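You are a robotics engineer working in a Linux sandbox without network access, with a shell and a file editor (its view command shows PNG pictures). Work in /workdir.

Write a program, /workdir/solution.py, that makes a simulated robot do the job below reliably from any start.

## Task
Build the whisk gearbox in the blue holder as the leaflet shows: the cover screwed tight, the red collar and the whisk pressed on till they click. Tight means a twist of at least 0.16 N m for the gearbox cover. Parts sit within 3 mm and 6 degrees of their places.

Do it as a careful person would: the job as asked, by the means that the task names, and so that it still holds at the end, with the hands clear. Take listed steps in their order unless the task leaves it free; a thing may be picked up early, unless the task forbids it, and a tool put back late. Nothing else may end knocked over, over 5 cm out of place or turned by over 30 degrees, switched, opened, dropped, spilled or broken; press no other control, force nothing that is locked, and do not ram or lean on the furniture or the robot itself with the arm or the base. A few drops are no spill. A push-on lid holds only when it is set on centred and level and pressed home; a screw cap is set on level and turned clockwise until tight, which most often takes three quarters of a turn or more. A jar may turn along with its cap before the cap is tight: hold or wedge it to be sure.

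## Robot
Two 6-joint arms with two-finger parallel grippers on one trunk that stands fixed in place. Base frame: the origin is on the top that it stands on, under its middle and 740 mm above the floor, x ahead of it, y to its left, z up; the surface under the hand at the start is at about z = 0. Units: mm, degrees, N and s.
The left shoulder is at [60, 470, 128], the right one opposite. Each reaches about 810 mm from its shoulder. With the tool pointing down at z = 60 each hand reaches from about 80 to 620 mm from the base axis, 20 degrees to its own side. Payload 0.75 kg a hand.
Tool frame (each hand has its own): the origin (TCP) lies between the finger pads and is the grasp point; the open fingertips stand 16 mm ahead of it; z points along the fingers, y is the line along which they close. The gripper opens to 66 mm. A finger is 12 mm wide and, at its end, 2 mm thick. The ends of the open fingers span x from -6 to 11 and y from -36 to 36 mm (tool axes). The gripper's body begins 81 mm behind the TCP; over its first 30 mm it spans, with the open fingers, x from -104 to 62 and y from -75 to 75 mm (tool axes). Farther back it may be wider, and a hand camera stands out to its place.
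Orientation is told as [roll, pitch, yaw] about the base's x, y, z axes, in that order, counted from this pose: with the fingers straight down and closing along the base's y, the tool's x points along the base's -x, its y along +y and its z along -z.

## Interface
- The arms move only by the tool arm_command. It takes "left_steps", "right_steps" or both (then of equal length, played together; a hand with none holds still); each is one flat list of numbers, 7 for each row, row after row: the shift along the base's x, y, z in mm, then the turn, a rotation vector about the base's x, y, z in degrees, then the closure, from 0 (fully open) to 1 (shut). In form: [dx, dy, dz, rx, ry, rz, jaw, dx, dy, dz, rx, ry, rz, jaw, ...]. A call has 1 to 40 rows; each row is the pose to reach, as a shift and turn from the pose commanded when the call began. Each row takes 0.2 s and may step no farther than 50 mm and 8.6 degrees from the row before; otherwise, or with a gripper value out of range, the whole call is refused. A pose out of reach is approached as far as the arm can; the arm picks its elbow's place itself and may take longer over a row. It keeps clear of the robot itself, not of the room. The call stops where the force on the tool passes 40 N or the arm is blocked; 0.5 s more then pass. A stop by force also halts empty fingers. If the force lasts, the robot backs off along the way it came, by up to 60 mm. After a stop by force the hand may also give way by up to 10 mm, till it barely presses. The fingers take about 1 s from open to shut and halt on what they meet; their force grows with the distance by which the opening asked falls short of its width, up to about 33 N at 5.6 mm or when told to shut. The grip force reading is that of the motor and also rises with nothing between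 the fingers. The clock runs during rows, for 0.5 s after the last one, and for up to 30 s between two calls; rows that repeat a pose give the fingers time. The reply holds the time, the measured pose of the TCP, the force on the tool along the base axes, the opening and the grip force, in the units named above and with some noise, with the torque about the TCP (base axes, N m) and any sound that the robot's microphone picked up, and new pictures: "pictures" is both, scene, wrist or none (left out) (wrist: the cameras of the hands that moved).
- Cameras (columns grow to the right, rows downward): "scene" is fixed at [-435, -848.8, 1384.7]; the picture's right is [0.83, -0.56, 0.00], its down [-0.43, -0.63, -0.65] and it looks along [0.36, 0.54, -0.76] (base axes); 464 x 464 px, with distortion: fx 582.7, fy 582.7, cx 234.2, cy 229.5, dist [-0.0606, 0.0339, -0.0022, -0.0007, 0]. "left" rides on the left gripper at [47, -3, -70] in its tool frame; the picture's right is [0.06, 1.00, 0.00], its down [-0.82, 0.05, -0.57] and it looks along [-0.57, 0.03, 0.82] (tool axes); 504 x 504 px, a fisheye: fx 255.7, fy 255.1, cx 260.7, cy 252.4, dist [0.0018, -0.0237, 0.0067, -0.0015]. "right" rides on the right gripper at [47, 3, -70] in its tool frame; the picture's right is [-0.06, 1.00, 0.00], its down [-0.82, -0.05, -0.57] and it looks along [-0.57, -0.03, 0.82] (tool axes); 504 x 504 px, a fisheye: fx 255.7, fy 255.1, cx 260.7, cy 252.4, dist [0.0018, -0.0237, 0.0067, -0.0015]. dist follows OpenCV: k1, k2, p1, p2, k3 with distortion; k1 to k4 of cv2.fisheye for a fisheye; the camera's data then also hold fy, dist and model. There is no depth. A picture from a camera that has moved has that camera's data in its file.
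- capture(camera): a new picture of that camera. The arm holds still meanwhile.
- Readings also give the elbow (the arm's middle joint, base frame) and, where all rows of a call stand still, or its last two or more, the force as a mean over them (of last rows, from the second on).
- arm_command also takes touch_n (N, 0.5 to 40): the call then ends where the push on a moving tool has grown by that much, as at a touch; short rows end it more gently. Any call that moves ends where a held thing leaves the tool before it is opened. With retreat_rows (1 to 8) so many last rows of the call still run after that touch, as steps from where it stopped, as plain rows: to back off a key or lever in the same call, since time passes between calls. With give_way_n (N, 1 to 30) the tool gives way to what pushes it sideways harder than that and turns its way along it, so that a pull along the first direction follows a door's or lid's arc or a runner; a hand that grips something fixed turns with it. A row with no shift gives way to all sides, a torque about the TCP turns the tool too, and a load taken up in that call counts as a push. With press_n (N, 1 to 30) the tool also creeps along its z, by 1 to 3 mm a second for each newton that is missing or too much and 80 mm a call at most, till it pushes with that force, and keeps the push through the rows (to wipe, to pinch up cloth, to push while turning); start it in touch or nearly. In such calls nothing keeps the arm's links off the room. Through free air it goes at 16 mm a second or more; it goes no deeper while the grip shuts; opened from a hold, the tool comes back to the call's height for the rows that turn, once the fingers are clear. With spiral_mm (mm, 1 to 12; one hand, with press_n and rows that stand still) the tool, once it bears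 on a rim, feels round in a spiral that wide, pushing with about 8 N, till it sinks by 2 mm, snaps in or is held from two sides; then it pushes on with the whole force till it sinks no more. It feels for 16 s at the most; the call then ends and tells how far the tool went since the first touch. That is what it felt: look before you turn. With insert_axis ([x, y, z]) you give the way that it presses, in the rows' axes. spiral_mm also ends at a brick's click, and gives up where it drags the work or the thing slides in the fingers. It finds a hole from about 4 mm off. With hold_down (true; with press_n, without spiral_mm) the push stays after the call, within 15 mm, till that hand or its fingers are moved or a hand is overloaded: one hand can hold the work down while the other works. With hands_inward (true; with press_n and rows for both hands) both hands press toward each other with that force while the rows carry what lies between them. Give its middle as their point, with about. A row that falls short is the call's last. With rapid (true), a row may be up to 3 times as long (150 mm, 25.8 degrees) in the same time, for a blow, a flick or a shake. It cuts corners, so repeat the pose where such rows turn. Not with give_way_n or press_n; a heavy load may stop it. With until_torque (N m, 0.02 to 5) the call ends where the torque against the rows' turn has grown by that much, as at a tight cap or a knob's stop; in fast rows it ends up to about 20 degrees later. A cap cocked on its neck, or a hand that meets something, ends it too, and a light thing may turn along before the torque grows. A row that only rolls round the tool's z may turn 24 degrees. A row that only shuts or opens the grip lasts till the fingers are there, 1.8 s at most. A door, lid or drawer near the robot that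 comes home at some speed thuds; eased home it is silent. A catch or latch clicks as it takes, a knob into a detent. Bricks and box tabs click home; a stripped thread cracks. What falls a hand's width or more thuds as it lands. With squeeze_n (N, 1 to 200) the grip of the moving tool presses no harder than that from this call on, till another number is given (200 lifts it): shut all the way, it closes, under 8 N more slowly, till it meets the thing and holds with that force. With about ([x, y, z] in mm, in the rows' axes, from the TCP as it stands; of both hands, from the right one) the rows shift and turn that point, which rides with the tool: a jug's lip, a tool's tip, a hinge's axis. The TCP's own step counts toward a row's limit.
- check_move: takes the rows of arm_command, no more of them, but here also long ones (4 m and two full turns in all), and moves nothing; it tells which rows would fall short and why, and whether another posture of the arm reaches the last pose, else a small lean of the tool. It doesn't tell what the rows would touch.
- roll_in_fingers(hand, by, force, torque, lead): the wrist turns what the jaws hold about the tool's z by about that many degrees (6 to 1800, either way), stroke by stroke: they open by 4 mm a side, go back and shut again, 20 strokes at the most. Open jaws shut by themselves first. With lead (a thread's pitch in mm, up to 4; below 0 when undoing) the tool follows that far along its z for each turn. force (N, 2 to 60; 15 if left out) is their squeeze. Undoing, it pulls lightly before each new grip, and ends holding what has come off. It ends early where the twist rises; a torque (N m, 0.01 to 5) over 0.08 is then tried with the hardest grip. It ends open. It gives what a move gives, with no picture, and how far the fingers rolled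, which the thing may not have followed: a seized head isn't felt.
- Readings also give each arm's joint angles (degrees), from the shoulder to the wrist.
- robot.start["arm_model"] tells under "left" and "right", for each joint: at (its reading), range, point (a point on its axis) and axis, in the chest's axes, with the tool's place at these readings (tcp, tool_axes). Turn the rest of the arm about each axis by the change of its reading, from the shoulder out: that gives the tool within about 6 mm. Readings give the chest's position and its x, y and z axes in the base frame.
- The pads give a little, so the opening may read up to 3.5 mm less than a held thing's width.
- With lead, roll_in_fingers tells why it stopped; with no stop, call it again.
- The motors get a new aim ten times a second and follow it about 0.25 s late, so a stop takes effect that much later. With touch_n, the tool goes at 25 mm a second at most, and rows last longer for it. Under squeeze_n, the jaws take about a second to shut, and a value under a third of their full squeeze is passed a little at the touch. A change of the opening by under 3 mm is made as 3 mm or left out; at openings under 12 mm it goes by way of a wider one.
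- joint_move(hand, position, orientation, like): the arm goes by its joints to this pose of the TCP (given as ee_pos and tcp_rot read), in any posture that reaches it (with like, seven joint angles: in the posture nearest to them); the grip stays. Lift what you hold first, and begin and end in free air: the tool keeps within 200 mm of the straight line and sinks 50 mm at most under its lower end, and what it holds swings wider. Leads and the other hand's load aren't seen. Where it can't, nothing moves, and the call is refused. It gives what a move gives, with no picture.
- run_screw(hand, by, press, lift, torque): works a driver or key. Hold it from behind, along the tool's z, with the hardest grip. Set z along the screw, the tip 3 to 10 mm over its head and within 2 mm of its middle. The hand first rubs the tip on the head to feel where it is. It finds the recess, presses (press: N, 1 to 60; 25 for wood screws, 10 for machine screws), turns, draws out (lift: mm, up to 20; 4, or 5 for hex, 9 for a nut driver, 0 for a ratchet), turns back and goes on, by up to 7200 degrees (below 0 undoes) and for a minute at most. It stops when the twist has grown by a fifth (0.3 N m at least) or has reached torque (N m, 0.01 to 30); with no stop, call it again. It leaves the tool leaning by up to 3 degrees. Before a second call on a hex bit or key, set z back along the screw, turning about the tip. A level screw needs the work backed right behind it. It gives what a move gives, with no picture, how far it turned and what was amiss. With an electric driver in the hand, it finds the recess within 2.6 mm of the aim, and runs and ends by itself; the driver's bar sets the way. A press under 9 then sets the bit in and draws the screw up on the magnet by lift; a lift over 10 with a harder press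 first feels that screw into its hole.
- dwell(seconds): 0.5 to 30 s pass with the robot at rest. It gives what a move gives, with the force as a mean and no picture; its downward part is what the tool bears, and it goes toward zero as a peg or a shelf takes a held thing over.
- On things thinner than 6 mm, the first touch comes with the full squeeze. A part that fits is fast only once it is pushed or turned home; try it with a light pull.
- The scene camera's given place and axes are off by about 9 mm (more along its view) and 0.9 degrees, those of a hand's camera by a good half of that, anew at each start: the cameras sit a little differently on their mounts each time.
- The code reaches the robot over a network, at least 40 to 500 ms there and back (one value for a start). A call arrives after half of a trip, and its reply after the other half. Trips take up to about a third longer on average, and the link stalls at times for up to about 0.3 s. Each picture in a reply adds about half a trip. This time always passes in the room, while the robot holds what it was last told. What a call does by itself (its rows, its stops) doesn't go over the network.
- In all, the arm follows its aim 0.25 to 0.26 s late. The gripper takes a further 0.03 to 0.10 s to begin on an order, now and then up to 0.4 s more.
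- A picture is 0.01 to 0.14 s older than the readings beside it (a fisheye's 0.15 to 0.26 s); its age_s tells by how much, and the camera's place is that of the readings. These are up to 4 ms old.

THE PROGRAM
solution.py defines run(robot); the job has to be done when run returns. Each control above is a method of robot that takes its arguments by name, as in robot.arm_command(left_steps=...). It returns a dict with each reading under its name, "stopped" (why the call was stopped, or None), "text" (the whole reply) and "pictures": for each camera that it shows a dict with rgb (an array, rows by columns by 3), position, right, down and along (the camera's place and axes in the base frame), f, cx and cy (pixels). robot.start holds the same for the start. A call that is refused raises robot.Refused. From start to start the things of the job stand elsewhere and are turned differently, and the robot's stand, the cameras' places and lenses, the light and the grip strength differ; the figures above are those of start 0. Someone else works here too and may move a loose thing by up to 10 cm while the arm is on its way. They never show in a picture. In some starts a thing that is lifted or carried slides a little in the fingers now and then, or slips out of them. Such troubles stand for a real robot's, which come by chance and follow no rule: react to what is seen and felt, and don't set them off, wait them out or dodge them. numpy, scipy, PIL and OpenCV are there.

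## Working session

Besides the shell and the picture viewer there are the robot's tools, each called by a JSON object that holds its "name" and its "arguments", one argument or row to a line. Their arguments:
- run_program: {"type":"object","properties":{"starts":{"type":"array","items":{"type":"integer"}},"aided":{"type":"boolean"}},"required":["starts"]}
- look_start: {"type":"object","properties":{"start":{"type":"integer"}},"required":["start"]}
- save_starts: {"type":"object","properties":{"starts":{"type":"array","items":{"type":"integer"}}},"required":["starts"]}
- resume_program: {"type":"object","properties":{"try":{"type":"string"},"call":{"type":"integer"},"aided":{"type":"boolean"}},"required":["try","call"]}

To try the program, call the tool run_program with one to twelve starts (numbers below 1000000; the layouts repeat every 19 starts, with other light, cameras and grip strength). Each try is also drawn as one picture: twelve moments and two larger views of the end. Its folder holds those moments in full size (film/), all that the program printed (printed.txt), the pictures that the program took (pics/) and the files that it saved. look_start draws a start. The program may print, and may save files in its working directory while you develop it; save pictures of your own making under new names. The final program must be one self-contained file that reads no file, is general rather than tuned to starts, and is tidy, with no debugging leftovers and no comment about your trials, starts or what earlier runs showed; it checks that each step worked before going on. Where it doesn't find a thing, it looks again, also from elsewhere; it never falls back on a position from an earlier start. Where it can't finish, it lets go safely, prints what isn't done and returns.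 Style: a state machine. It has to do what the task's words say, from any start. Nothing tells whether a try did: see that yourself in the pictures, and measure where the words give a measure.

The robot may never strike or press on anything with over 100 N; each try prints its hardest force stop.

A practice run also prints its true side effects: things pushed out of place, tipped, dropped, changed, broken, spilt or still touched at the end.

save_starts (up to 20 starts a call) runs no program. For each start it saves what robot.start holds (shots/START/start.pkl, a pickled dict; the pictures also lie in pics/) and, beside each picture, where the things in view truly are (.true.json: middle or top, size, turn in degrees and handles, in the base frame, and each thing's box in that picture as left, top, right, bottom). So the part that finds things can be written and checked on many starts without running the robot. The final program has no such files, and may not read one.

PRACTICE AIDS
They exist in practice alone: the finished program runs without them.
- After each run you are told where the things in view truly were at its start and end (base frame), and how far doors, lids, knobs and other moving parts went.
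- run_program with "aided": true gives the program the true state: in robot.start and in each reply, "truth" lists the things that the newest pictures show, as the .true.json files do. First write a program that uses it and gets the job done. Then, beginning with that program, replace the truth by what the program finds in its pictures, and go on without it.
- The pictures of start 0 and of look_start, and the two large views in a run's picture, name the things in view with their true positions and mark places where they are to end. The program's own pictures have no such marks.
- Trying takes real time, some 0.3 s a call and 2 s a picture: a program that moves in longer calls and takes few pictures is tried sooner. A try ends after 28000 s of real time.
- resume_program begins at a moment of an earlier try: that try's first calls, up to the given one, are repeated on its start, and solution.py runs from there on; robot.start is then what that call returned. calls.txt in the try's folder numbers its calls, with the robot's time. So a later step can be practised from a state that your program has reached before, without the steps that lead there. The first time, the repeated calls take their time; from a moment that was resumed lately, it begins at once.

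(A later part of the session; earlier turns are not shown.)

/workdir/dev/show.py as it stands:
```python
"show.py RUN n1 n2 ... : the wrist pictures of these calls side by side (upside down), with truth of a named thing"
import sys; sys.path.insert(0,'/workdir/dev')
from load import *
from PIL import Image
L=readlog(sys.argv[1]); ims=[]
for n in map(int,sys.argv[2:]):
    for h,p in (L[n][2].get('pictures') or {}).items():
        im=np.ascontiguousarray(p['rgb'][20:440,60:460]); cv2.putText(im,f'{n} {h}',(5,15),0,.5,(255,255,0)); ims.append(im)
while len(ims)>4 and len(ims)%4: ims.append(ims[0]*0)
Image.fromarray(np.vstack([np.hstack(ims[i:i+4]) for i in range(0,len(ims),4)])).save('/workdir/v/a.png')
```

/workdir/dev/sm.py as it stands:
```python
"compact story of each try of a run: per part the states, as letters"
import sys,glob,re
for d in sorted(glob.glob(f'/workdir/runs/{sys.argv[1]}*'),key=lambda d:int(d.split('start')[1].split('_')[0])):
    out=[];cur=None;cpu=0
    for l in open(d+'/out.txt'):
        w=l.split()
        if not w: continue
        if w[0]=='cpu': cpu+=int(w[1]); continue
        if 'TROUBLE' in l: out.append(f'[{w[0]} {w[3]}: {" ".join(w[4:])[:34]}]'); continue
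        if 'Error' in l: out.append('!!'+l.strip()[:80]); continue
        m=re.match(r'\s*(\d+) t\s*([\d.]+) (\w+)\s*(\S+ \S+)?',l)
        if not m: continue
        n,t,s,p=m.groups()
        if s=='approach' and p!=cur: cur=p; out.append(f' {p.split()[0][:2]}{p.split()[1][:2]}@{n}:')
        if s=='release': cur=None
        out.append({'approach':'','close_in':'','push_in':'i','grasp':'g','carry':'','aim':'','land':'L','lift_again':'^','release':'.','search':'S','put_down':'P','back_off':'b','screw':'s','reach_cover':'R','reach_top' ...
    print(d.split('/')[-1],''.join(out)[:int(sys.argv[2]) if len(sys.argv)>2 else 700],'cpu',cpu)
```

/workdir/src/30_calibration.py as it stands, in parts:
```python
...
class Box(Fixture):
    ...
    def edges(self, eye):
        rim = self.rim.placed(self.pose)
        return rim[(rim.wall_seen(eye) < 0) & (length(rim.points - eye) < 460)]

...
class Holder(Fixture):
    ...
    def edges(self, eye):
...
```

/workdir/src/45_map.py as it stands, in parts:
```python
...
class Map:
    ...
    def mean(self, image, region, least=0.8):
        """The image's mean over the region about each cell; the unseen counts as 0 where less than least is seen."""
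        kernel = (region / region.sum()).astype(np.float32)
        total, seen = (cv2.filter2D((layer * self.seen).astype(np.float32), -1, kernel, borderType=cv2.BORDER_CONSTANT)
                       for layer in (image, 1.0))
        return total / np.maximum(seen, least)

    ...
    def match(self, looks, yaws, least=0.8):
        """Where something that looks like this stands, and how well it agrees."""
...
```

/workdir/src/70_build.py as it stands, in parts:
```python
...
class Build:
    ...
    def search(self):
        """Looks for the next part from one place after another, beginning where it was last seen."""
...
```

View /workdir/v/a.png

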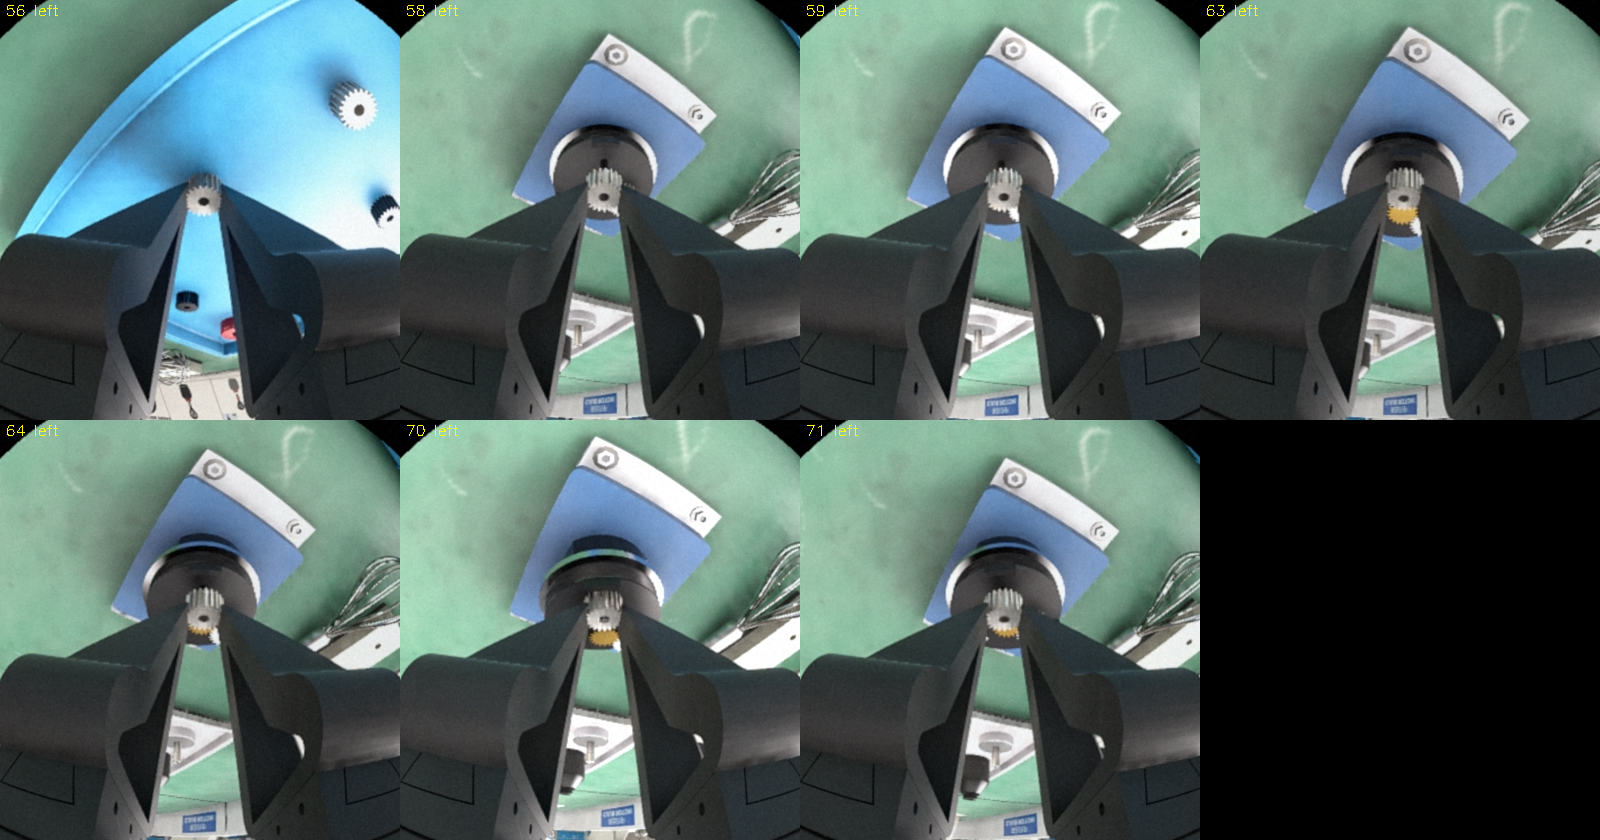

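```bash
cd /workdir; python dev/sm.py 039 1000
```

```text
039_start112  brpi@24:[27 grasp: the fingers shut to 0 mm on the br]bS[49 inspect: no arm can get there]b[54 approach: the brass pinion has fallen over p]bgPgL. whpl@91:gL. whpl@105:gL. whpl@121:gL. yebe@136:gL[151 release: something is in the way of the han]b pide@157:gL^L^L^L^L[191 lift_again: the pin deck does not go on]bPg[204 carry: no arm can get there]bPgL^L^^L^L[246 lift_again: the pin deck does not go on]bPgL^L^L^L^L[294 lift_again: the pin deck does not go on]bPgL. blpl@321:gL. blpl@335:gL. blpl@353:gL. spge@368:gL. brbu@383:gL. spbe@397:gL. geco@413:gL.Rssssssssss noco@478:gL.Tp wiwh@498:gLi.TpF cpu 82
039_start113  brpi@24:gL. whpl@39:gL. whpl@54:gL^L^L.[77 approach: the white planet gear is not where]b whpl@78:SgL. yebe@100:gL. pide@113:gL. blpl@130:gL. blpl@144:gL.[164 approach: the arm falls short]b blpl@167:gL. spge@183:gL. brbu@199:gL. spbe@214:gL. geco@232:gL.Rsssssssssss noco@297:gL.Tp wiwh@319:gLi.TpF cpu 52
039_start114  brpi@24:gL. whpl@40:gL.[57 approach: the white planet gear is not where]b whpl@60:gL. whpl@77:SgL. yebe@98:gL. pide@113:gL. blpl@128:gL. blpl@142:gL^L. blpl@161:gL. spge@177:gL. spge@189:S brbu@219:gL. spbe@238:gL. geco@255:gL.Rsssssss noco@303:gL.Tp wiwh@328:gLi.T[357 press: the wire whisk does not click]bTpF cpu 92
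039_start115  brpi@22:gL. whpl@37:gL. whpl@51:gL. whpl@65:gL. yebe@80:gL. pide@95:gL^L. blpl@116:gL. blpl@129:gL^L. blpl@149:gL. spge@165:gL. brbu@181:gL. spbe@195:gL. geco@210:gL.Rsssssss noco@260:gL.T[278 press: the nose collar does not click]bTp wiwh@292:g[297 carry: stopped in row 5 (right hand): the]bSgLi.TpF cpu 55
039_start116  brpi@22:gL. whpl@36:gL. whpl@52:gL^L^[71 aim: the white planet gear has tilted i]bPg^^^^[100 lift_again: the white planet gear does not go ]b[104 put_down: stopped in row 3 (left hand): the ]bPg^^^[127 aim: the white planet gear has tilted i]bPg^L^L^L^L[177 lift_again: the white planet gear does not go ]bPgL^L^L^L^L[224 lift_again: the white planet gear does not go ]bPgL^L^L^^L[269 lift_again: the white planet gear does not go ]bPgL^^[304 aim: the white planet gear has tilted i]bPgL^^^L^[367 lift_again: the white planet gear does not go ]bPgL^L^L^L^L[403 lift_again: the white planet gear does not go ]bPgL^L^L^L^[440 lift_again: the white planet gear does not go ]bPgL^L^L^L^L[481 lift_again: the white planet gear does not go ]bPgL^L^L^[507 aim: the white planet gear has tilted i]bPgL^L^L^L^L[540 lift_again: the white planet gear does not go ]bPgL^L^L^L^[574 aim: the white planet gear has tilted i]F cpu 60
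039_start117  brpi@22:gL. whpl@39:gL. whpl@54:gL. whpl@67:gL. yebe@82:gL. pide@97:gL. blpl@116:gL. blpl@131:gL. blpl@145:gL. spge@164:g^L. brbu@186:gL. spbe@203:gL. geco@221:gL.Rsssssss noco@272:gL.Tp wiwh@293:gLi.TpF cpu 55
039_start118  wiwh@22:gP brpi@33:[36 grasp: something is in the way of the han]bSinspectgPgL. whpl@72:gL. whpl@85:gL. whpl@99:gL. yebe@119:gL. pide@133:gL. blpl@149:gL. blpl@163:gL. blpl@179:gL^[192 aim: the black planet gear has tilted i]bPgL^[210 aim: the black planet gear has tilted i]bPgL. spge@237:gL. brbu@253:gL. spbe@267:gL. geco@283:gL.Rssssssssss noco@351:gL.Tp wiwh@376:gLi.TpF cpu 53
039_start119  brpi@24:gL. whpl@37:gL. whpl@52:gL. whpl@72:gL. yebe@87:gL. yebe@102:S pide@106:gL. blpl@123:gL. blpl@144:gL. blpl@160:gL^L^L^L^L. spge@192:gL. brbu@208:gL. spbe@223:gL. geco@242:gL.Rsssssss noco@296:gL^L.Tp wiwh@326:gLi.TpF cpu 55
039_start120  brpi@24:gL. whpl@37:gL. whpl@54:gL. whpl@70:gL^L^L.[95 approach: the yellow bell gear is not where ]b yebe@96:SgL. pide@114:gL. blpl@131:gL. blpl@145:gL. blpl@159:gL. spge@177:gL. brbu@193:gL. spbe@208:gL. geco@225:gL.Rsssssss noco@277:g^L.Tp wiwh@308:gLi.TpF cpu 53
039_start122  brpi@22:gL. whpl@35:[39 grasp: the fingers shut to 0 mm on the wh]bgL^L^[68 aim: the arm falls short]bPg^L. whpl@98:gL. whpl@110:SgL. yebe@132:gL. pide@147:gL. blpl@163:gL. blpl@179:gL. blpl@196:g^^^^L[222 lift_again: the black planet gear does not go ]bPgL. spge@252:gL. spge@264:S brbu@290:gL^L^^L^[322 lift_again: the brass bush does not go on]bPgL. spbe@350:g^L^L^L^L[377 lift_again: the spindle bearing does not go on]bPg^L^L^L^[416 lift_again: the spindle bearing does not go on]bPgL. geco@442:gL.Rsssssss noco@493:gL^L.Tp wiwh@525:gLi.TpF cpu 89
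039_start125  wiwh@24:gP brpi@38:gL. whpl@56:gL. whpl@70:gL. whpl@83:gL. yebe@101:gL. pide@114:gL. blpl@130:gL. blpl@146:gL^L. blpl@168:gL. spge@185:gL. brbu@202:gL. spbe@216:gL. geco@237:gL.Rsssssss noco@284:gL.Tp wiwh@307:gLi.TpF cpu 57
039_start129  brpi@22:gL. whpl@38:gL. whpl@56:gL^L. whpl@75:gL. yebe@93:gL. pide@108:gL. blpl@128:gL. blpl@143:gL. blpl@160:gL. spge@175:gL. spge@189:S brbu@217:gL. spbe@231:gL. geco@249:gL.Rsssssss noco@298:gL.Tp wiwh@320:gL^L^L^L^L[349 lift_again: the wire whisk does not go on]bPgL^L^^L^Li.TpF cpu 90
```

```bash
cd /workdir; for s in 112 113 114 115 117 118 119 120 122 125 129; do grep -h -B2 "lift_again" runs/039_start$s/out.txt | grep -E " land |push_in" | cut -c1-130 | sed "s/^/$s/"; done | awk '{print}' | cut -c1-135
```

```text
112 169 t 490.4 land       pin deck     r op 50.8 F[ 3.4  6.1 17.1] miss[1.  3.8 2.9] held[ 1.4 -0.  21.7] tilt1.8  
112 176 t 502.2 land       pin deck     r op 50.8 F[ 1.4  0.4 16.1] miss[0.8 3.7 2.4] held[ 1.5  0.  21.7] tilt1.7  
112 181 t 511.4 land       pin deck     r op 50.8 F[ 1.8  1.8 13.7] miss[0.5 3.2 2.3] held[ 1.5  0.  21.7] tilt1.6  
112 185 t 519.6 land       pin deck     r op 50.8 F[ 2.5  5.8 12.3] miss[0.7 3.5 1.7] held[ 1.5  0.  21.7] tilt1.8  
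112 190 t 529.4 land       pin deck     r op 50.8 F[ 2.4  4.5 14. ] miss[-0.1  3.1  1.8] held[ 1.5 -0.  21.7] tilt1.6  
112 225 t 611.9 land       pin deck     r op 50.8 F[ 2.8  3.1 14.2] miss[1.  4.  1.4] held[ 0.8 -0.  21.4] tilt1.9  
112 228 t 618.9 land       pin deck     r op 50.8 F[ 1.7  0.7 11.9] miss[0.5 2.9 1.3] held[ 0.8  0.  21.4] tilt1.4  
112 239 t 636.7 land       pin deck     r op 50.8 F[ 0.6  0.6 10.8] miss[1.2 3.2 1. ] held[ 0.8  0.  21.4] tilt1.2  
112 245 t 647.8 land       pin deck     r op 50.8 F[ 3.4  7.7 13.4] miss[-0.2  3.7  0.3] held[ 0.8 -0.  21.5] tilt1.5  
112 265 t 699.1 land       pin deck     r op 50.0 F[ 2.9  5.  12.8] miss[ 1.1  4.  -0.2] held[ 0.4 -0.1 22.5] tilt1.4  
112 269 t 707.6 land       pin deck     r op 50.0 F[ 0.1 -0.8 11.4] miss[ 0.1  3.3 -0.5] held[ 0.4 -0.  22.5] tilt1.2  
112 279 t 724.5 land       pin deck     r op 50.0 F[0.5 2.5 9.7] miss[  1.1   3.2 -12.2] held[ 0.4 -0.1 22.5] tilt1.0  
112 286 t 739.0 land       pin deck     r op 50.0 F[ 2.  -2.1 15.3] miss[  0.4   1.4 -11.3] held[ 0.4 -0.  22.5] tilt0.7  
112 293 t 752.5 land       pin deck     r op 50.0 F[ 3.6  7.3 15.1] miss[ -0.2   2.9 -11.4] held[ 0.4 -0.  22.5] tilt1.2  
113  62 t 176.9 land       white planet l op 12.5 F[ 2.2 -6.2 17.4] miss[ 2.4 -0.9 -2.1] held[ 5.9  0.1 20.2] tilt0.5  
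113  66 t 184.5 land       white planet l op 12.5 F[ 1.9 -4.3 16.3] miss[ 0.4 -0.8 -2.3] held[ 5.7  0.1 20.3] tilt0.5  
114 151 t 354.2 land       black planet l op 11.5 F[ 0.6 -1.1  4.4] miss[ 0.7 -1.7 -3.9] held[ 5.  -0.1 19.1] tilt0.6  
115 104 t 293.9 land       pin deck     r op 50.6 F[-0.3 -0.4 11.1] miss[ 1.3  1.  -4.5] held[ 3.3  0.1 22.1] tilt0.5  
115 139 t 372.1 land       black planet l op 12.4 F[-0.6  3.  14.6] miss[ 0.3 -0.6 -1.8] held[ 4.3  0.1 18.4] tilt0.6  
118 191 t 536.2 land       black planet l op 11.8 F[ 0.7 -0.4 11.3] miss[-0.2 -3.9 -1.4] held[10.6  0.  18. ] tilt1.1  
118 209 t 585.0 land       black planet l op 11.7 F[ 1.1 -1.2 15.2] miss[ 0.2 -4.  -1.8] held[10.9  0.  18.2] tilt1.3  
119 168 t 399.5 land       black planet l op 11.8 F[ 1.7 -5.3 16.6] miss[ 1.5 -0.9 -2.1] held[ 2.2 -0.  18.3] tilt0.7  
119 171 t 406.6 land       black planet l op 11.8 F[ 0.9 -4.5 16.7] miss[-0.4 -0.5 -2.4] held[ 2.2 -0.1 18.3] tilt0.4  
119 175 t 414.8 land       black planet l op 11.8 F[ 1.9 -5.8 16.4] miss[ 0.2 -1.  -2.4] held[ 1.9  0.  18.2] tilt0.6  
119 179 t 423.0 land       black planet l op 11.8 F[ 1.1 -4.7 15.1] miss[ 0.4 -0.4 -2.6] held[ 1.8  0.1 18.2] tilt0.3  
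119 306 t 762.7 land       nose collar  l op 28.5 F[ 1.5 -2.4 17.1] miss[ 0.5 -1.2 -1.5] held[ 4.   0.  17.8] tilt0.7  
120  80 t 232.4 land       white planet l op 11.7 F[ 1.7 -2.8 15. ] miss[ 0.4 -2.3 -1.9] held[ 2.  -0.1 18.9] tilt0.5  
120  83 t 239.8 land       white planet l op 11.7 F[ 0.9 -2.  13.4] miss[ 0.5 -2.6 -1.8] held[ 1.9 -0.  18.9] tilt0.6  
122  54 t 185.6 land       white planet l op 12.5 F[  4.6 -17.1   4.9] miss[ 1.2 -1.  -2.3] held[ 4.8 -0.  19.2] tilt0.7  
122  65 t 206.1 land       white planet l op 12.5 F[  5.4 -18.4   1.4] miss[ 1.7 -0.5 -3.5] held[ 4.8 -0.  19.3] tilt0.5  
122 221 t 585.9 land       black planet l op 11.8 F[  6.6 -18.    4.8] miss[ 0.2 -2.1 -0.9] held[ 4.  -0.1 19.9] tilt0.8  
122 304 t 817.5 land       brass bush   l op 14.0 F[ 2.2 -8.3 16.3] miss[ 0.5 -2.9 -2.3] held[ 5.8  0.1 19.3] tilt1.2  
122 310 t 829.9 land       brass bush   l op 14.0 F[  5.7 -15.9   4.4] miss[ 0.2 -0.6 -1.2] held[ 5.2  0.3 19.6] tilt0.9  
122 318 t 846.1 land       brass bush   l op 14.0 F[  6.4 -18.8   3.6] miss[ 0.9 -1.6 -1.5] held[ 4.8  0.2 19.9] tilt1.0  
122 362 t 953.0 land       spindle bear l op 22.8 F[  4.1 -15.8   2.6] miss[-0.1 -1.7 -5. ] held[ 4.1  0.1 18.9] tilt0.5  
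122 368 t 965.0 land       spindle bear l op 22.8 F[  5.  -15.5   1.8] miss[ 0.5 -0.6 -3.9] held[ 4.2  0.  18.9] tilt0.6  
122 373 t 976.3 land       spindle bear l op 22.8 F[ 1.9 -6.2 14.8] miss[ 0.6 -1.5 -2.6] held[ 4.2  0.  19. ] tilt0.7  
122 376 t 984.7 land       spindle bear l op 22.8 F[  5.5 -19.4   0.8] miss[ 0.5  0.3 -4.2] held[ 4.5  0.2 18.6] tilt0.4  
122 398 t1041.8 land       spindle bear l op 22.8 F[  4.1 -14.3   3.2] miss[ 0.6 -1.  -5.3] held[ 3.9  0.  18.8] tilt0.3  
122 407 t1058.9 land       spindle bear l op 22.8 F[  5.4 -17.3   3.3] miss[-0.3 -1.1 -1.5] held[ 3.9  0.  18.9] tilt1.0  
122 412 t1069.4 land       spindle bear l op 22.8 F[  6.4 -19.6   2.6] miss[ 0.8 -1.3 -2.7] held[ 4.   0.  18.8] tilt0.6  
122 502 t1368.1 land       nose collar  l op 29.0 F[  4.7 -13.3   8.2] miss[ 1.  -0.9 -1.6] held[ 5.   0.1 18. ] tilt0.8  
125 158 t 374.3 land       black planet l op 11.8 F[-0.8  1.1 13.6] miss[ 0.8 -1.9 -1.7] held[ 4.3 -0.  19.4] tilt0.7  
129  65 t 193.3 land       white planet l op 12.2 F[  3.4 -13.1   1.4] miss[-0.  -0.4 -5.9] held[ 3.1  0.1 18.8] tilt0.1  
129 329 t 925.8 land       wire whisk   r op 12.2 F[-0.2 -2.2 16.1] miss[-1.4  1.7  3.6] held[29.4 -0.7 19.4] tilt1.2  
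129 334 t 935.5 land       wire whisk   r op 12.4 F[-0.8 -3.4 17. ] miss[0.2 1.  3.9] held[29.1 -0.1 19.2] tilt1.2  
129 338 t 943.8 land       wire whisk   r op 12.4 F[ 1.4 -2.  16.7] miss[0.1 0.4 4.1] held[28.8  0.  19.1] tilt0.9  
129 342 t 952.2 land       wire whisk   r op 12.4 F[ 1.3 -1.  15.9] miss[0.3 1.4 3.1] held[29.6 -0.3 19.4] tilt0.8  
129 348 t 963.4 land       wire whisk   r op 12.4 F[ 3.9  0.5 16.2] miss[0.6 0.8 3.8] held[28.6 -0.6 19.1] tilt1.0  
129 369 t1015.0 land       wire whisk   r op 12.4 F[-0.8 -4.  11.3] miss[ 1.3  1.8 -0.4] held[29.  -0.1 24.6] tilt1.1  
129 375 t1026.0 land       wire whisk   r op 12.4 F[-0.3 -1.5 10.6] miss[ 1.   2.9 -0.4] held[29.  -0.1 24.6] tilt1.2  
129 390 t1050.9 land       wire whisk   r op 12.4 F[ 0.4 -1.2 11.3] miss[ 1.   3.1 -0.4] held[29.  -0.3 24.6] tilt1.1  
```

```bash
cd /workdir; awk '$1>=35 && $1<=98' runs/039_start122/out.txt | cut -c1-150; awk '$1>=40 && $1<=69' runs/039_start122/moves.txt | cut -c1-190
```

```text
  35 t 140.9 approach   white planet r op 31.0 F[0.8 1.9 3.4] lean11 at[210.5 113.6   4. ] presence0.97 
  36 t 143.3 close_in   white planet r op 31.0 F[-2.3 -4.9  2.2] lean11 at[210.7 113.8   4. ] presence0.96 
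39 TROUBLE in grasp the fingers shut to 0 mm on the white planet gear
  41 t 152.9 back_off   white planet r op  0.0 F[-0.1  1.2 -5.3]  
  45 t 164.2 approach   white planet l op 31.0 F[-0.3 -1.8  3.1] lean12 at[215.7 179.1   4. ] presence0.91 
  46 t 166.7 close_in   white planet l op 31.0 F[-0.3 -0.3  2.5] lean12 at[216.2 178.5   4. ] presence0.82 
  49 t 172.3 grasp      white planet l op 12.5 F[ 0.2 -1.9  6.3] lean12 held[ 4.9 -0.  19.2]  
  51 t 178.8 carry      white planet l op 12.5 F[-2.1 13.6 -2.3] lean12 miss[-0.5  0.6 11.9] held[ 4.9 -0.  19.2] tilt1.1  
  53 t 182.8 aim        white planet l op 12.5 F[  6.1 -21.3   0.4] miss[ 0.4 -0.3  3.5] held[ 4.8 -0.  19.2] tilt0.1  
  54 t 185.6 land       white planet l op 12.5 F[  4.6 -17.1   4.9] miss[ 1.2 -1.  -2.3] held[ 4.8 -0.  19.2] tilt0.7  
  55 t 188.3 lift_again white planet l op 12.5 F[-4.4 15.2 -2.1] miss[-0.3  0.8  9. ] held[ 4.8 -0.  19.2] tilt0.5  
  64 t 203.1 aim        white planet l op 12.5 F[ 0.4 -3.3  3.1] miss[-0.5 -0.6  4.2] held[ 4.8 -0.  19.3] tilt0.2  
  65 t 206.1 land       white planet l op 12.5 F[  5.4 -18.4   1.4] miss[ 1.7 -0.5 -3.5] held[ 4.8 -0.  19.3] tilt0.5  
  66 t 208.8 lift_again white planet l op 12.5 F[-4.7 18.3 -2.1] miss[0.2 1.5 8.9] held[ 4.8 -0.  19.3] tilt0.7  
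68 TROUBLE in aim the arm falls short
  69 t 214.4 back_off   white planet l op 12.5 F[ 0.9 -2.3 -1. ]  
  75 t 230.8 put_down   white planet l op 27.5 F[ 0.3  0.1 -5.3] lean12 at[215. 175.   4.]  
  79 t 242.5 approach   white planet r op 31.0 F[2.  5.4 2.7] lean24 at[215.4 178.3   4. ] presence0.97 
  80 t 244.9 close_in   white planet r op 31.0 F[ -4.9 -19.2  -1.3] lean24 at[215.4 178.2   4. ] presence0.97 
  82 t 248.9 grasp      white planet r op 12.5 F[ -5.9 -17.7  -0.3] lean24 held[ 2.1 -0.1 19. ]  
  84 t 257.5 carry      white planet r op 12.5 F[-6.1 -8.4 -1.8] lean25 miss[-1.5  1.9 24.3] held[ 2.1 -0.1 19. ] tilt1.1  
  86 t 262.5 aim        white planet r op 12.5 F[4.4 6.5 1.3] miss[-0.3  1.8 15.2] held[ 2.  -0.2 19. ] tilt0.8  
  87 t 264.1 lift_again white planet r op 12.5 F[ 6.5  9.5 -0.5] miss[ 0.6  0.2 13.5] held[ 2.  -0.2 19. ] tilt0.4  
  89 t 268.1 aim        white planet r op 12.5 F[ 4.2  5.  -2.4] miss[ 0.3 -0.5  3.4] held[ 2. -0. 19.] tilt0.1  
  91 t 272.9 land       white planet r op 12.5 F[2.7 0.  8.3] miss[  0.7  -0.2 -11.2] held[ 2. -0. 19.] tilt0.2  
  94 t 279.7 release    white planet r op 22.5 F[-4.4 -6.  -2.9] whit[-0.  0.  0.]fit0.96 showing0.95 
  98 t 289.8 approach   white planet l op 31.5 F[ 1.4 -0.9  4.8] lean12 at[220.8 242.4   4. ] presence0.98 
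41 r 6 goal [217.2 102.6  54. ] err [ 0.4  1.9  2.8  0.4 -0.4 -0.2] F [-0.1  1.2 -5.3] op 0.0 q [ 71.8  48.6  47.2   9.4  74.5 127.9]  
43 r 19 goal [ 240. -300.  200.] err [-0.1  0.9  2.9 -0.1  1.3  0.3] F [4.5 4.6 1.2] op 0.0 q [ 42.9 -20.4 115.7   1.3  85.2  20.3]  
45 l 9 goal [210.8 181.2  51. ] err [ 0.6 -0.2  0.9 -0.  -0.5 -0. ] F [-0.3 -1.8  3.1] op 31.0 q [ 66.8  -1.3 128.7 -11.9  44.3  42.4]  
46 l 4 goal [214.2 179.9  35.4] err [-1.6  0.1  1.7 -0.1 -0.2 -0. ] F [-0.3 -0.3  2.5] op 31.0 q [ 66.5   0.9 129.7 -12.1  41.   43. ]  
47 l 4 goal [216.9 178.1  23.6] err [ 0.9 -0.4  1.9 -0.  -0.1  0.1] F [-0.2 -1.7  4.4] op 31.0 q [ 65.8   3.1 129.8 -12.3  38.8  42.9]  
48 l 1 goal [216.9 178.1  23.6] err [ 0.3 -0.3  0.4 -0.1 -0.1 -0.2] F [ 1.2 -3.   2.2] op 31.0 q [ 65.8   3.2 130.  -12.2  38.3  42.6]  
51 l 20 goal [263.6 -91.   83.8] err [-0.5  0.2 -6.1  1.1  0.1 -0.2] F [-2.1 13.6 -2.3] op 12.5 q [ 73.9  60.4  20.2 -12.6  97.7  69.8]  
52 l 3 goal [264.5 -93.   71.4] err [-0.1 -1.2 -1.4 -0.1  0.1  0.1] F [  6.1 -20.6  -0.8] op 12.5 q [ 73.9  59.   24.4 -12.4  94.2  70.8]  
53 l 1 goal [264.7 -93.5  69.3] err [ 0.5 -0.3  0.  -0.1  0.   0.1] F [  6.1 -21.3   0.4] op 12.5 q [ 73.9  58.5  25.5 -12.5  93.5  71. ]  
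54 l 7 goal [264.7 -93.5  55.8] err [ 1.1 -0.5  7.5 -0.5 -0.4  0.2] F [  4.6 -17.1   4.9] op 12.5 q [ 73.9  57.2  29.2 -12.7  90.7  71.6] {'contact': True} 
55 l 5 goal [264.7 -93.5  79.8] err [-0.3  0.7 -5.   0.4  0.1 -0.3] F [-4.4 15.2 -2.1] op 12.5 q [ 73.9  59.8  21.9 -12.5  96.4  70. ]  
56 l 2 goal [263.9 -93.4  70. ] err [-0.3 -0.8  2.2 -0.  -0.  -0.2] F [  5.7 -20.8   0.9] op 12.5 q [ 73.9  56.8  28.4 -12.2  91.7  66.9]  
57 l 2 goal [263.9 -93.4  69.4] err [ 0.3 -0.9  3.5 -0.3 -0.  -0.1] F [  3.5 -12.6   0.7] op 12.5 q [ 73.8  56.6  28.7 -12.1  91.4  67.1]  
58 l 2 goal [263.9 -93.4  69.4] err [ 0.8  0.9  0.4  0.1 -0.1 -0. ] F [ 0.6  1.3 -3.8] op 12.5 q [ 73.8  56.1  30.2 -12.4  90.7  67.3]  
59 l 1 goal [263.9 -93.4  69.1] err [-0.2  1.2 -4.2  0.5  0.1 -0. ] F [-4.2 15.6  0.6] op 12.5 q [ 73.8  56.4  30.6 -12.2  90.4  67.4]  
60 l 3 goal [263.9 -93.4  72.9] err [-0.7  0.5 -5.7  0.6  0.4  0.1] F [-1.3  6.7  0.5] op 12.5 q [ 73.8  57.3  28.3 -12.   92.   67.2]  
61 l 2 goal [263.9 -93.4  72.9] err [ 0.1 -0.7  0.5  0.1  0.1  0.2] F [  3.4 -10.8  -2.1] op 12.5 q [ 73.9  57.4  27.  -12.2  92.6  67.2]  
62 l 2 goal [263.9 -93.4  69.4] err [ 0.5 -1.4  2.8 -0.4 -0.3  0.2] F [  6.5 -22.8   0.3] op 12.5 q [ 73.9  56.6  28.9 -12.4  91.1  67.5]  
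63 l 2 goal [263.9 -93.4  69.4] err [-0.1 -0.4  2.4 -0.5 -0.2 -0.2] F [  6.1 -22.6   1. ] op 12.5 q [ 73.9  55.6  30.9 -12.2  89.9  67.3]  
64 l 1 goal [263.9 -93.4  69.4] err [-0.5 -0.5  0.7 -0.2  0.   0.1] F [ 0.4 -3.3  3.1] op 12.5 q [ 73.9  56.1  30.1 -12.1  90.5  67.6]  
65 l 8 goal [263.9 -93.4  55.9] err [ 1.6 -0.4  6.7 -0.3 -0.5 -0.1] F [  5.4 -18.4   1.4] op 12.5 q [ 73.8  55.8  32.3 -12.6  88.5  67.7] {'contact': True} 
66 l 5 goal [263.9 -93.4  79.9] err [ 0.2  1.2 -5.1  0.7  0.1  0.1] F [-4.7 18.3 -2.1] op 12.5 q [ 73.8  57.6  26.2 -12.3  93.7  66.8]  
67 l 2 goal [265.2 -93.3  70. ] err [ 0.5  0.9 -2.5  0.6 -0.3  0.2] F [-3.4 12.5 -0.3] op 12.5 q [ 73.9  62.5  17.9 -13.2  98.4  74.1]  
```

```bash
cd /workdir; cat > /tmp/t5.py <<'EOF'
import glob,re,numpy as np,collections
rows=[]
for d in sorted(glob.glob('/workdir/runs/03[379]_start*')):
    if d.endswith(('039_start116','037_start101')): continue
    q={}
    try:
        for l in open(d+'/moves.txt'):
            m=re.search(r'q \[([^\]]*)\]',l); q[int(l.split()[0])]=np.array(m.group(1).split(),float)
    except FileNotFoundError: continue
    L=[l for l in open(d+'/out.txt') if re.match(r'\s*\d+ (t|TROUBLE)',l)]
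    for i,l in enumerate(L):
        m=re.match(r'\s*(\d+) t\s*([\d.]+) carry\s+(\S+ \S+)\s+(\w) .*lean(\d+)',l)
        if not m: continue
        n=int(m.group(1)); seq=[]
        for k in L[i+1:]:
            s='T' if 'TROUBLE' in k else re.match(r'\s*\d+ t\s*[\d.]+ (\w+)',k).group(1)
            seq.append(s)
            if s in('release','T'): break
        qq=q.get(n+1,q.get(n))
        if qq is not None: rows.append((m.group(3),int(m.group(5)),qq,seq.count('lift_again')+(seq[-1]=='T'),d[-12:],n))
small=[r for r in rows if r[0][:5] in('white','black','brass','spind') and r[0]!='spindle gear' and r[0]!='brass pinion']
def tab(rows,f,edges,name):
    print(name,end=': ')
    for a,b in zip(edges,edges[1:]):
        s=[r for r in rows if a<=f(r)<b]
        if s: print(f'[{a},{b}) n{len(s)} fail{np.mean([r[3]>0 for r in s]):.2f} m{np.mean([r[3] for r in s]):.2f}',end=' | ')
    print()
tab(small,lambda r:r[2][2],[0,30,40,50,60,70,85,100,180],'elbow')
tab(small,lambda r:r[1],[0,6,18,30,50],'lean')
tab(small,lambda r:r[2][4],[0,35,50,65,80,95,130],'wrist')
for p in sorted({r[0] for r in rows}):
    s=[r for r in rows if r[0]==p]; print(p,len(s),round(np.mean([r[3]>0 for r in s]),2),round(np.mean([r[3] for r in s]),2))
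print([(r[0],r[1],int(r[2][2]),r[3],r[4],r[5]) for r in rows if r[3]>0])
EOF
python /tmp/t5.py; python dev/show.py 039_start122 35 36 39 41
```

```text
elbow: [0,30) n5 fail0.80 m2.80 | [30,40) n5 fail0.80 m2.00 | [40,50) n22 fail0.27 m0.82 | [50,60) n49 fail0.08 m0.27 | [60,70) n65 fail0.03 m0.05 | [70,85) n41 fail0.10 m0.17 | [85,100) n48 fail0.15 m0.33 | [100,180) n13 fail0.00 m0.00 | 
lean: [0,6) n42 fail0.02 m0.02 | [6,18) n182 fail0.14 m0.37 | [18,30) n24 fail0.21 m0.50 | 
wrist: [35,50) n5 fail0.20 m1.00 | [50,65) n47 fail0.13 m0.23 | [65,80) n57 fail0.02 m0.04 | [80,95) n117 fail0.16 m0.48 | [95,130) n22 fail0.18 m0.32 | 
black planet 93 0.17 0.43
brass bush 29 0.03 0.17
brass pinion 32 0.16 0.25
gearbox cove 28 0.07 0.07
nose collar 28 0.14 0.14
pin deck 33 0.21 0.7
spindle bear 31 0.1 0.42
spindle gear 28 0.07 0.07
white planet 95 0.12 0.24
wire whisk 28 0.18 0.57
yellow bell 45 0.38 1.4
[('brass pinion', 38, 42, 1, '/033_start41', 28), ('gearbox cove', 24, 49, 1, '/033_start42', 261), ('black planet', 12, 56, 2, '/033_start47', 153), ('wire whisk', 90, 74, 1, '/033_start47', 303), ('white planet', 12, 59, 5, '/033_start48', 77), ('white planet', 12, 59, 2, '/033_start48', 114), ('gearbox cove', 1, 61, 1, '/033_start48', 279), ('wire whisk', 90, 75, 5, '/033_start48', 365), ('black planet', 12, 76, 2, '/033_start50', 155), ('spindle gear', 0, 35, 1, '/033_start50', 187), ('brass pinion', 38, 47, 2, '/033_start51', 36), ('wire whisk', 70, 68, 1, '/033_start51', 307), ('white planet', 12, 38, 2, '/033_start54', 92), ('pin deck', 1, 94, 5, '/033_start54', 137), ('brass pinion', 38, 43, 1, '/033_start57', 34), ('yellow bell', 12, 45, 5, '/033_start57', 101), ('yellow bell', 0, 66, 5, '/033_start57', 143), ('yellow bell', 1, 67, 5, '/033_start57', 181), ('yellow bell',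 0, 67, 5, '/033_start57', 217), ('yellow bell', 0, 66, 5, '/033_start57', 256), ('yellow bell', 0, 66, 5, '/033_start57', 298), ('yellow bell', 1, 67, 5, '/033_start57', 339), ('yellow bell', 1, 67, 5, '/033_start57', 375), ('yellow bell', 1, 66, 2, '/033_start57', 410), ('yellow bell', 0, 66, 2, '/033_start57', 428), ('yellow bell', 0, 66, 3, '/033_start57', 445), ('yellow bell', 1, 66, 5, '/033_start57', 477), ('yellow bell', 12, 64, 5, '/033_start57', 515), ('yellow bell', 0, 67, 2, '/033_start57', 557), ('yellow bell', 1, 66, 2, '/033_start57', 575), ('brass pinion', 38, 50, 3, '037_start100', 29), ('black planet', 12, 28, 5, '037_start103', 150), ('spindle bear', 12, 41, 3, '037_start103', 245), ('pin deck', 0, 65, 1, '037_start105', 127), ('nose collar', 0, 67, 1, '037_start105', 327), ('black planet', 24, 99, 5, '037_start106', 301), ('black planet', 11, 87, 2, '037_start106', 340), ('yellow bell', 0, 38, 1, '037_start107', 88), ('pin deck', 0, 38, 1, '037_start107', 106), ('black planet', 12, 76, 2, '037_start107', 157), ('brass pinion', 38, 49, 1, '037_start108', 30), ('black planet', 11, 88, 3, '037_start108', 164), ('white planet', 13, 47, 2, '037_start109', 69), ('black planet', 13, 44, 2, '037_start109', 160), ('white planet', 12, 28, 1, '037_start111', 42), ('white planet', 13, 38, 2, '037_start111', 134), ('black planet', 12, 33, 1, '037_start111', 222), ('yellow bell', 24, 125, 1, '039_start112', 141), ('pin deck', 24, 50, 5, '039_start112', 164), ('pin deck', 23, 47, 5, '039_start112', 219), ('pin deck', 23, 59, 5, '039_start112', 261), ('white planet', 24, 61, 2, '039_start113', 59), ('black planet', 12, 87, 1, '039_start114', 148), ('pin deck', 0, 87, 1, '039_start115', 101), ('black planet', 0, 63, 1, '039_start115', 134), ('spindle gear', 0, 65, 1,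 '039_start117', 169), ('black planet', 24, 96, 2, '039_start118', 185), ('black planet', 24, 96, 2, '039_start118', 206), ('black planet', 13, 58, 4, '039_start119', 165), ('nose collar', 0, 67, 1, '039_start119', 301), ('white planet', 12, 71, 2, '039_start120', 77), ('nose collar', 12, 71, 1, '039_start120', 282), ('white planet', 12, 24, 3, '039_start122', 51), ('white planet', 25, 74, 1, '039_start122', 84), ('black planet', 12, 29, 5, '039_start122', 201), ('brass bush', 13, 42, 5, '039_start122', 297), ('spindle bear', 13, 42, 5, '039_start122', 355), ('spindle bear', 13, 38, 5, '039_start122', 393), ('nose collar', 12, 41, 1, '039_start122', 498), ('black planet', 12, 88, 1, '039_start125', 152), ('white planet', 12, 43, 1, '039_start129', 61), ('wire whisk', 71, 75, 5, '039_start129', 326), ('wire whisk', 62, 124, 4, '039_start129', 365)]
```

View /workdir/v/a.png

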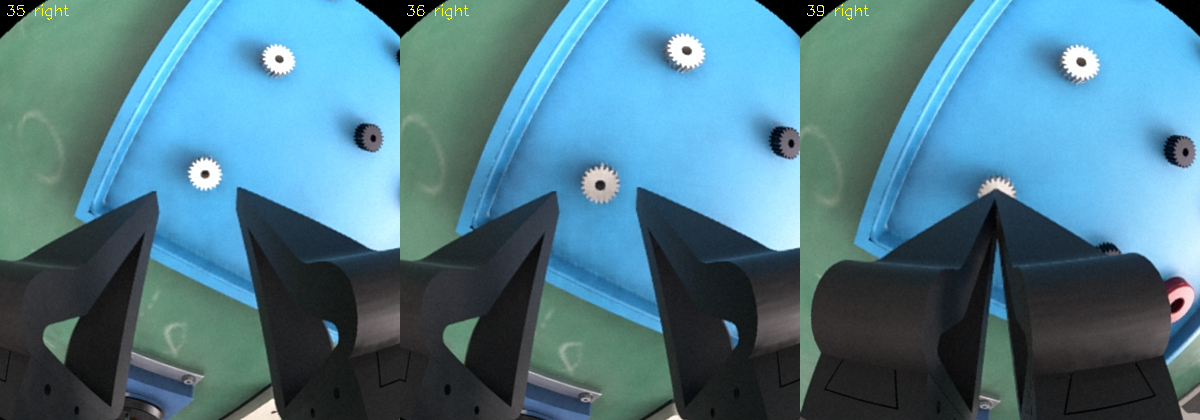

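```bash
cd /workdir; awk '$1>=33 && $1<=39' runs/039_start122/moves.txt | cut -c1-190; echo; awk '$1>=136 && $1<=170' runs/039_start112/out.txt | cut -c1-170;  awk '$1>=141 && $1<=157' runs/039_start112/moves.txt | cut -c1-190; python dev/show.py 039_start112 141 143 144 146 147 157 164 165 169
```

```text
33 r 7 goal [279.9 -91.9  78. ] err [-1.4  0.4 -0.2 -0.3 -0.   0.4] F [-8.  -8.4  0. ] op 16.0 q [48.1 36.  73.1 27.5 96.7 43.1]  
35 r 18 goal [217.5 102.5  49.3] err [-2.6 -1.1 -3.8 -0.7 -0.2  0.5] F [0.8 1.9 3.4] op 31.0 q [ 72.   49.6  47.    9.2  75.6 127.7]  
36 r 3 goal [215.4 105.1  33.7] err [ 0.2 -2.8 -4.2 -1.1  0.1  0.3] F [-2.3 -4.9  2.2] op 31.0 q [ 71.9  51.2  47.3   9.5  74.  127.4]  
37 r 3 goal [214.4 107.5  21.9] err [ 0.4 -0.  -2.3 -0.2 -0.  -0.4] F [ 0.1 -0.9  2. ] op 31.0 q [ 72.1  52.1  47.5   9.7  71.9 128. ]  
38 r 1 goal [214.4 107.5  21.9] err [-0.2 -1.3  0.7 -0.3  0.   0.1] F [ 4.2 14.  -3.1] op 31.0 q [ 72.1  51.8  47.6   9.7  72.4 127.5]  

 136 t 425.5 approach   yellow bell  l op 62.6 F[ 1.7 -1.5  2.9] lean24 at[155.2 -52.    3.9] presence0.94 
 137 t 427.9 close_in   yellow bell  l op 62.6 F[-2.3  9.   1.5] lean24 at[155.1 -53.1   3.9] presence0.87 
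 139 t 431.5 grasp      yellow bell  l op 43.9 F[-2.9 10.3  0.8] lean24 held[ 6.7 -0.  19.9]  
 141 t 436.0 carry      yellow bell  l op 43.9 F[-0.8 -0.9  3.8] lean24 miss[ 0.3 -1.3 21.1] held[ 6.7 -0.  19.9] tilt0.4  
 145 t 442.3 aim        yellow bell  l op 43.9 F[ 0.4 -0.5  3.6] miss[0.2 0.3 2.3] held[ 6.5 -0.2 19.9] tilt0.1  
 147 t 446.9 land       yellow bell  l op 43.9 F[-0.6  0.4  8.1] miss[ -1.3  -1.5 -10.3] held[ 6.5 -0.2 19.9] tilt0.6  
151 TROUBLE in release something is in the way of the hand
 153 t 456.2 back_off   yellow bell  l op 59.8 F[-0.2  0.4 -6.1]  
 157 t 467.6 approach   pin deck     r op 65.9 F[2.2 2.  2.8] lean24 at[ 152.8 -152.9    4.2] presence0.67 
 158 t 469.9 close_in   pin deck     r op 65.9 F[ 0.4 -1.2  1.6] lean24 at[ 152.9 -152.8    4.4] presence0.71 
 162 t 476.0 grasp      pin deck     r op 50.8 F[4.2 2.4 5.9] lean24 held[ 1.8 -0.1 22. ]  
 164 t 481.9 carry      pin deck     r op 50.8 F[0.2 3.  3.1] lean24 miss[-0.9 -0.4 13. ] held[ 1.8 -0.1 22. ] tilt0.5  
 168 t 487.8 aim        pin deck     r op 50.8 F[ 5.  11.5  4.8] miss[0.4 0.5 3.9] held[ 1.4 -0.  21.7] tilt0.2  
 169 t 490.4 land       pin deck     r op 50.8 F[ 3.4  6.1 17.1] miss[1.  3.8 2.9] held[ 1.4 -0.  21.7] tilt1.8  
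 170 t 492.4 lift_again pin deck     r op 50.8 F[ -3.6 -13.   -1.7] miss[-0.5 -0.8 14.2] held[ 1.4 -0.  21.7] tilt0.4  
141 l 13 goal [150.  108.5  84.8] err [ 0.2 -1.2  3.1 -0.2 -0.3 -0. ] F [-0.8 -0.9  3.8] op 43.9 q [ 69.8  -1.5 124.1  17.6  40.3 -50.1]  
142 l 5 goal [150.2 108.7  76.7] err [-0.3 -0.3  0.9 -0.2 -0.4  0.1] F [ 0.  -0.7  4.4] op 43.9 q [ 69.8  -0.5 125.3  18.4  38.3 -51.1]  
143 l 2 goal [150.3 108.6  71.7] err [-0.5  0.1  1.2 -0.2 -0.1 -0. ] F [-1.2 -0.3  2.9] op 43.9 q [ 69.6   0.1 125.7  19.3  37.6 -52.4]  
144 l 1 goal [150.3 108.6  70.3] err [-0.5  1.2 -1.4  0.5  0.2 -0.1] F [-1.7  5.2 -0.5] op 43.9 q [ 69.5   0.7 125.7  19.3  37.8 -52.4]  
145 l 1 goal [150.3 108.6  68.3] err [ 0.2  0.3  0.8  0.1 -0.   0. ] F [ 0.4 -0.5  3.6] op 43.9 q [ 69.5   0.7 125.8  19.4  37.4 -52.5]  
146 l 7 goal [150.3 108.6  56.8] err [-0.8 -1.5  1.5 -0.2 -0.1 -0.3] F [ 0.8 -2.   2.9] op 43.9 q [ 69.7   2.2 126.6  21.2  35.1 -54.7] {'contact': True} 
147 l 3 goal [150.3 108.6  53.8] err [-1.2 -1.4  2.7 -0.6 -0.1 -0.1] F [-0.6  0.4  8.1] op 43.9 q [ 69.7   2.2 127.1  21.8  34.1 -55.2] {'contact': True} 
148 l 1 goal [149.  107.3  56.5] err [ 0.   0.  -0.1  0.   0.   0.1] F [-0.6 -2.1  5.1] op 43.9 q [ 69.7   2.2 127.2  21.8  34.1 -55.1]  
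150 l 2 goal [149.  107.3  57.5] err [-6.6  0.3 -1.6  0.4  0.6 -0.4] F [-3.4  2.9 -1.6] op 59.0 q [ 70.5   2.2 127.3  22.   34.5 -54.7]  
151 l 2 goal [149.  107.3  57.5] err [-6.7  0.2 -1.4  0.3  0.3 -0.5] F [-2.8 -1.3 -5.1] op 59.0 q [ 70.6   2.1 127.3  21.7  34.3 -54.5]  
153 l 6 goal [145.4 117.3  79. ] err [ 5.   0.3  0.9 -0.1 -0.2  0.2] F [-0.2  0.4 -6.1] op 59.8 q [ 68.7  -2.1 126.8  19.5  39.  -53.4]  
155 l 19 goal [240. 300. 200.] err [ 2.9 -0.5 -0.7  1.  -0.5 -0.1] F [ 0.3  0.  -4.4] op 59.8 q [ 45.  -19.7 116.1  -5.7  85.1  25.4]  
157 r 14 goal [ 169.8 -162.3   49.2] err [-0.6 -0.4  2.3  0.3 -0.1  0.1] F [2.2 2.  2.8] op 65.9 q [ 56.    4.9 123.4  31.1  54.5  70.2]  
```

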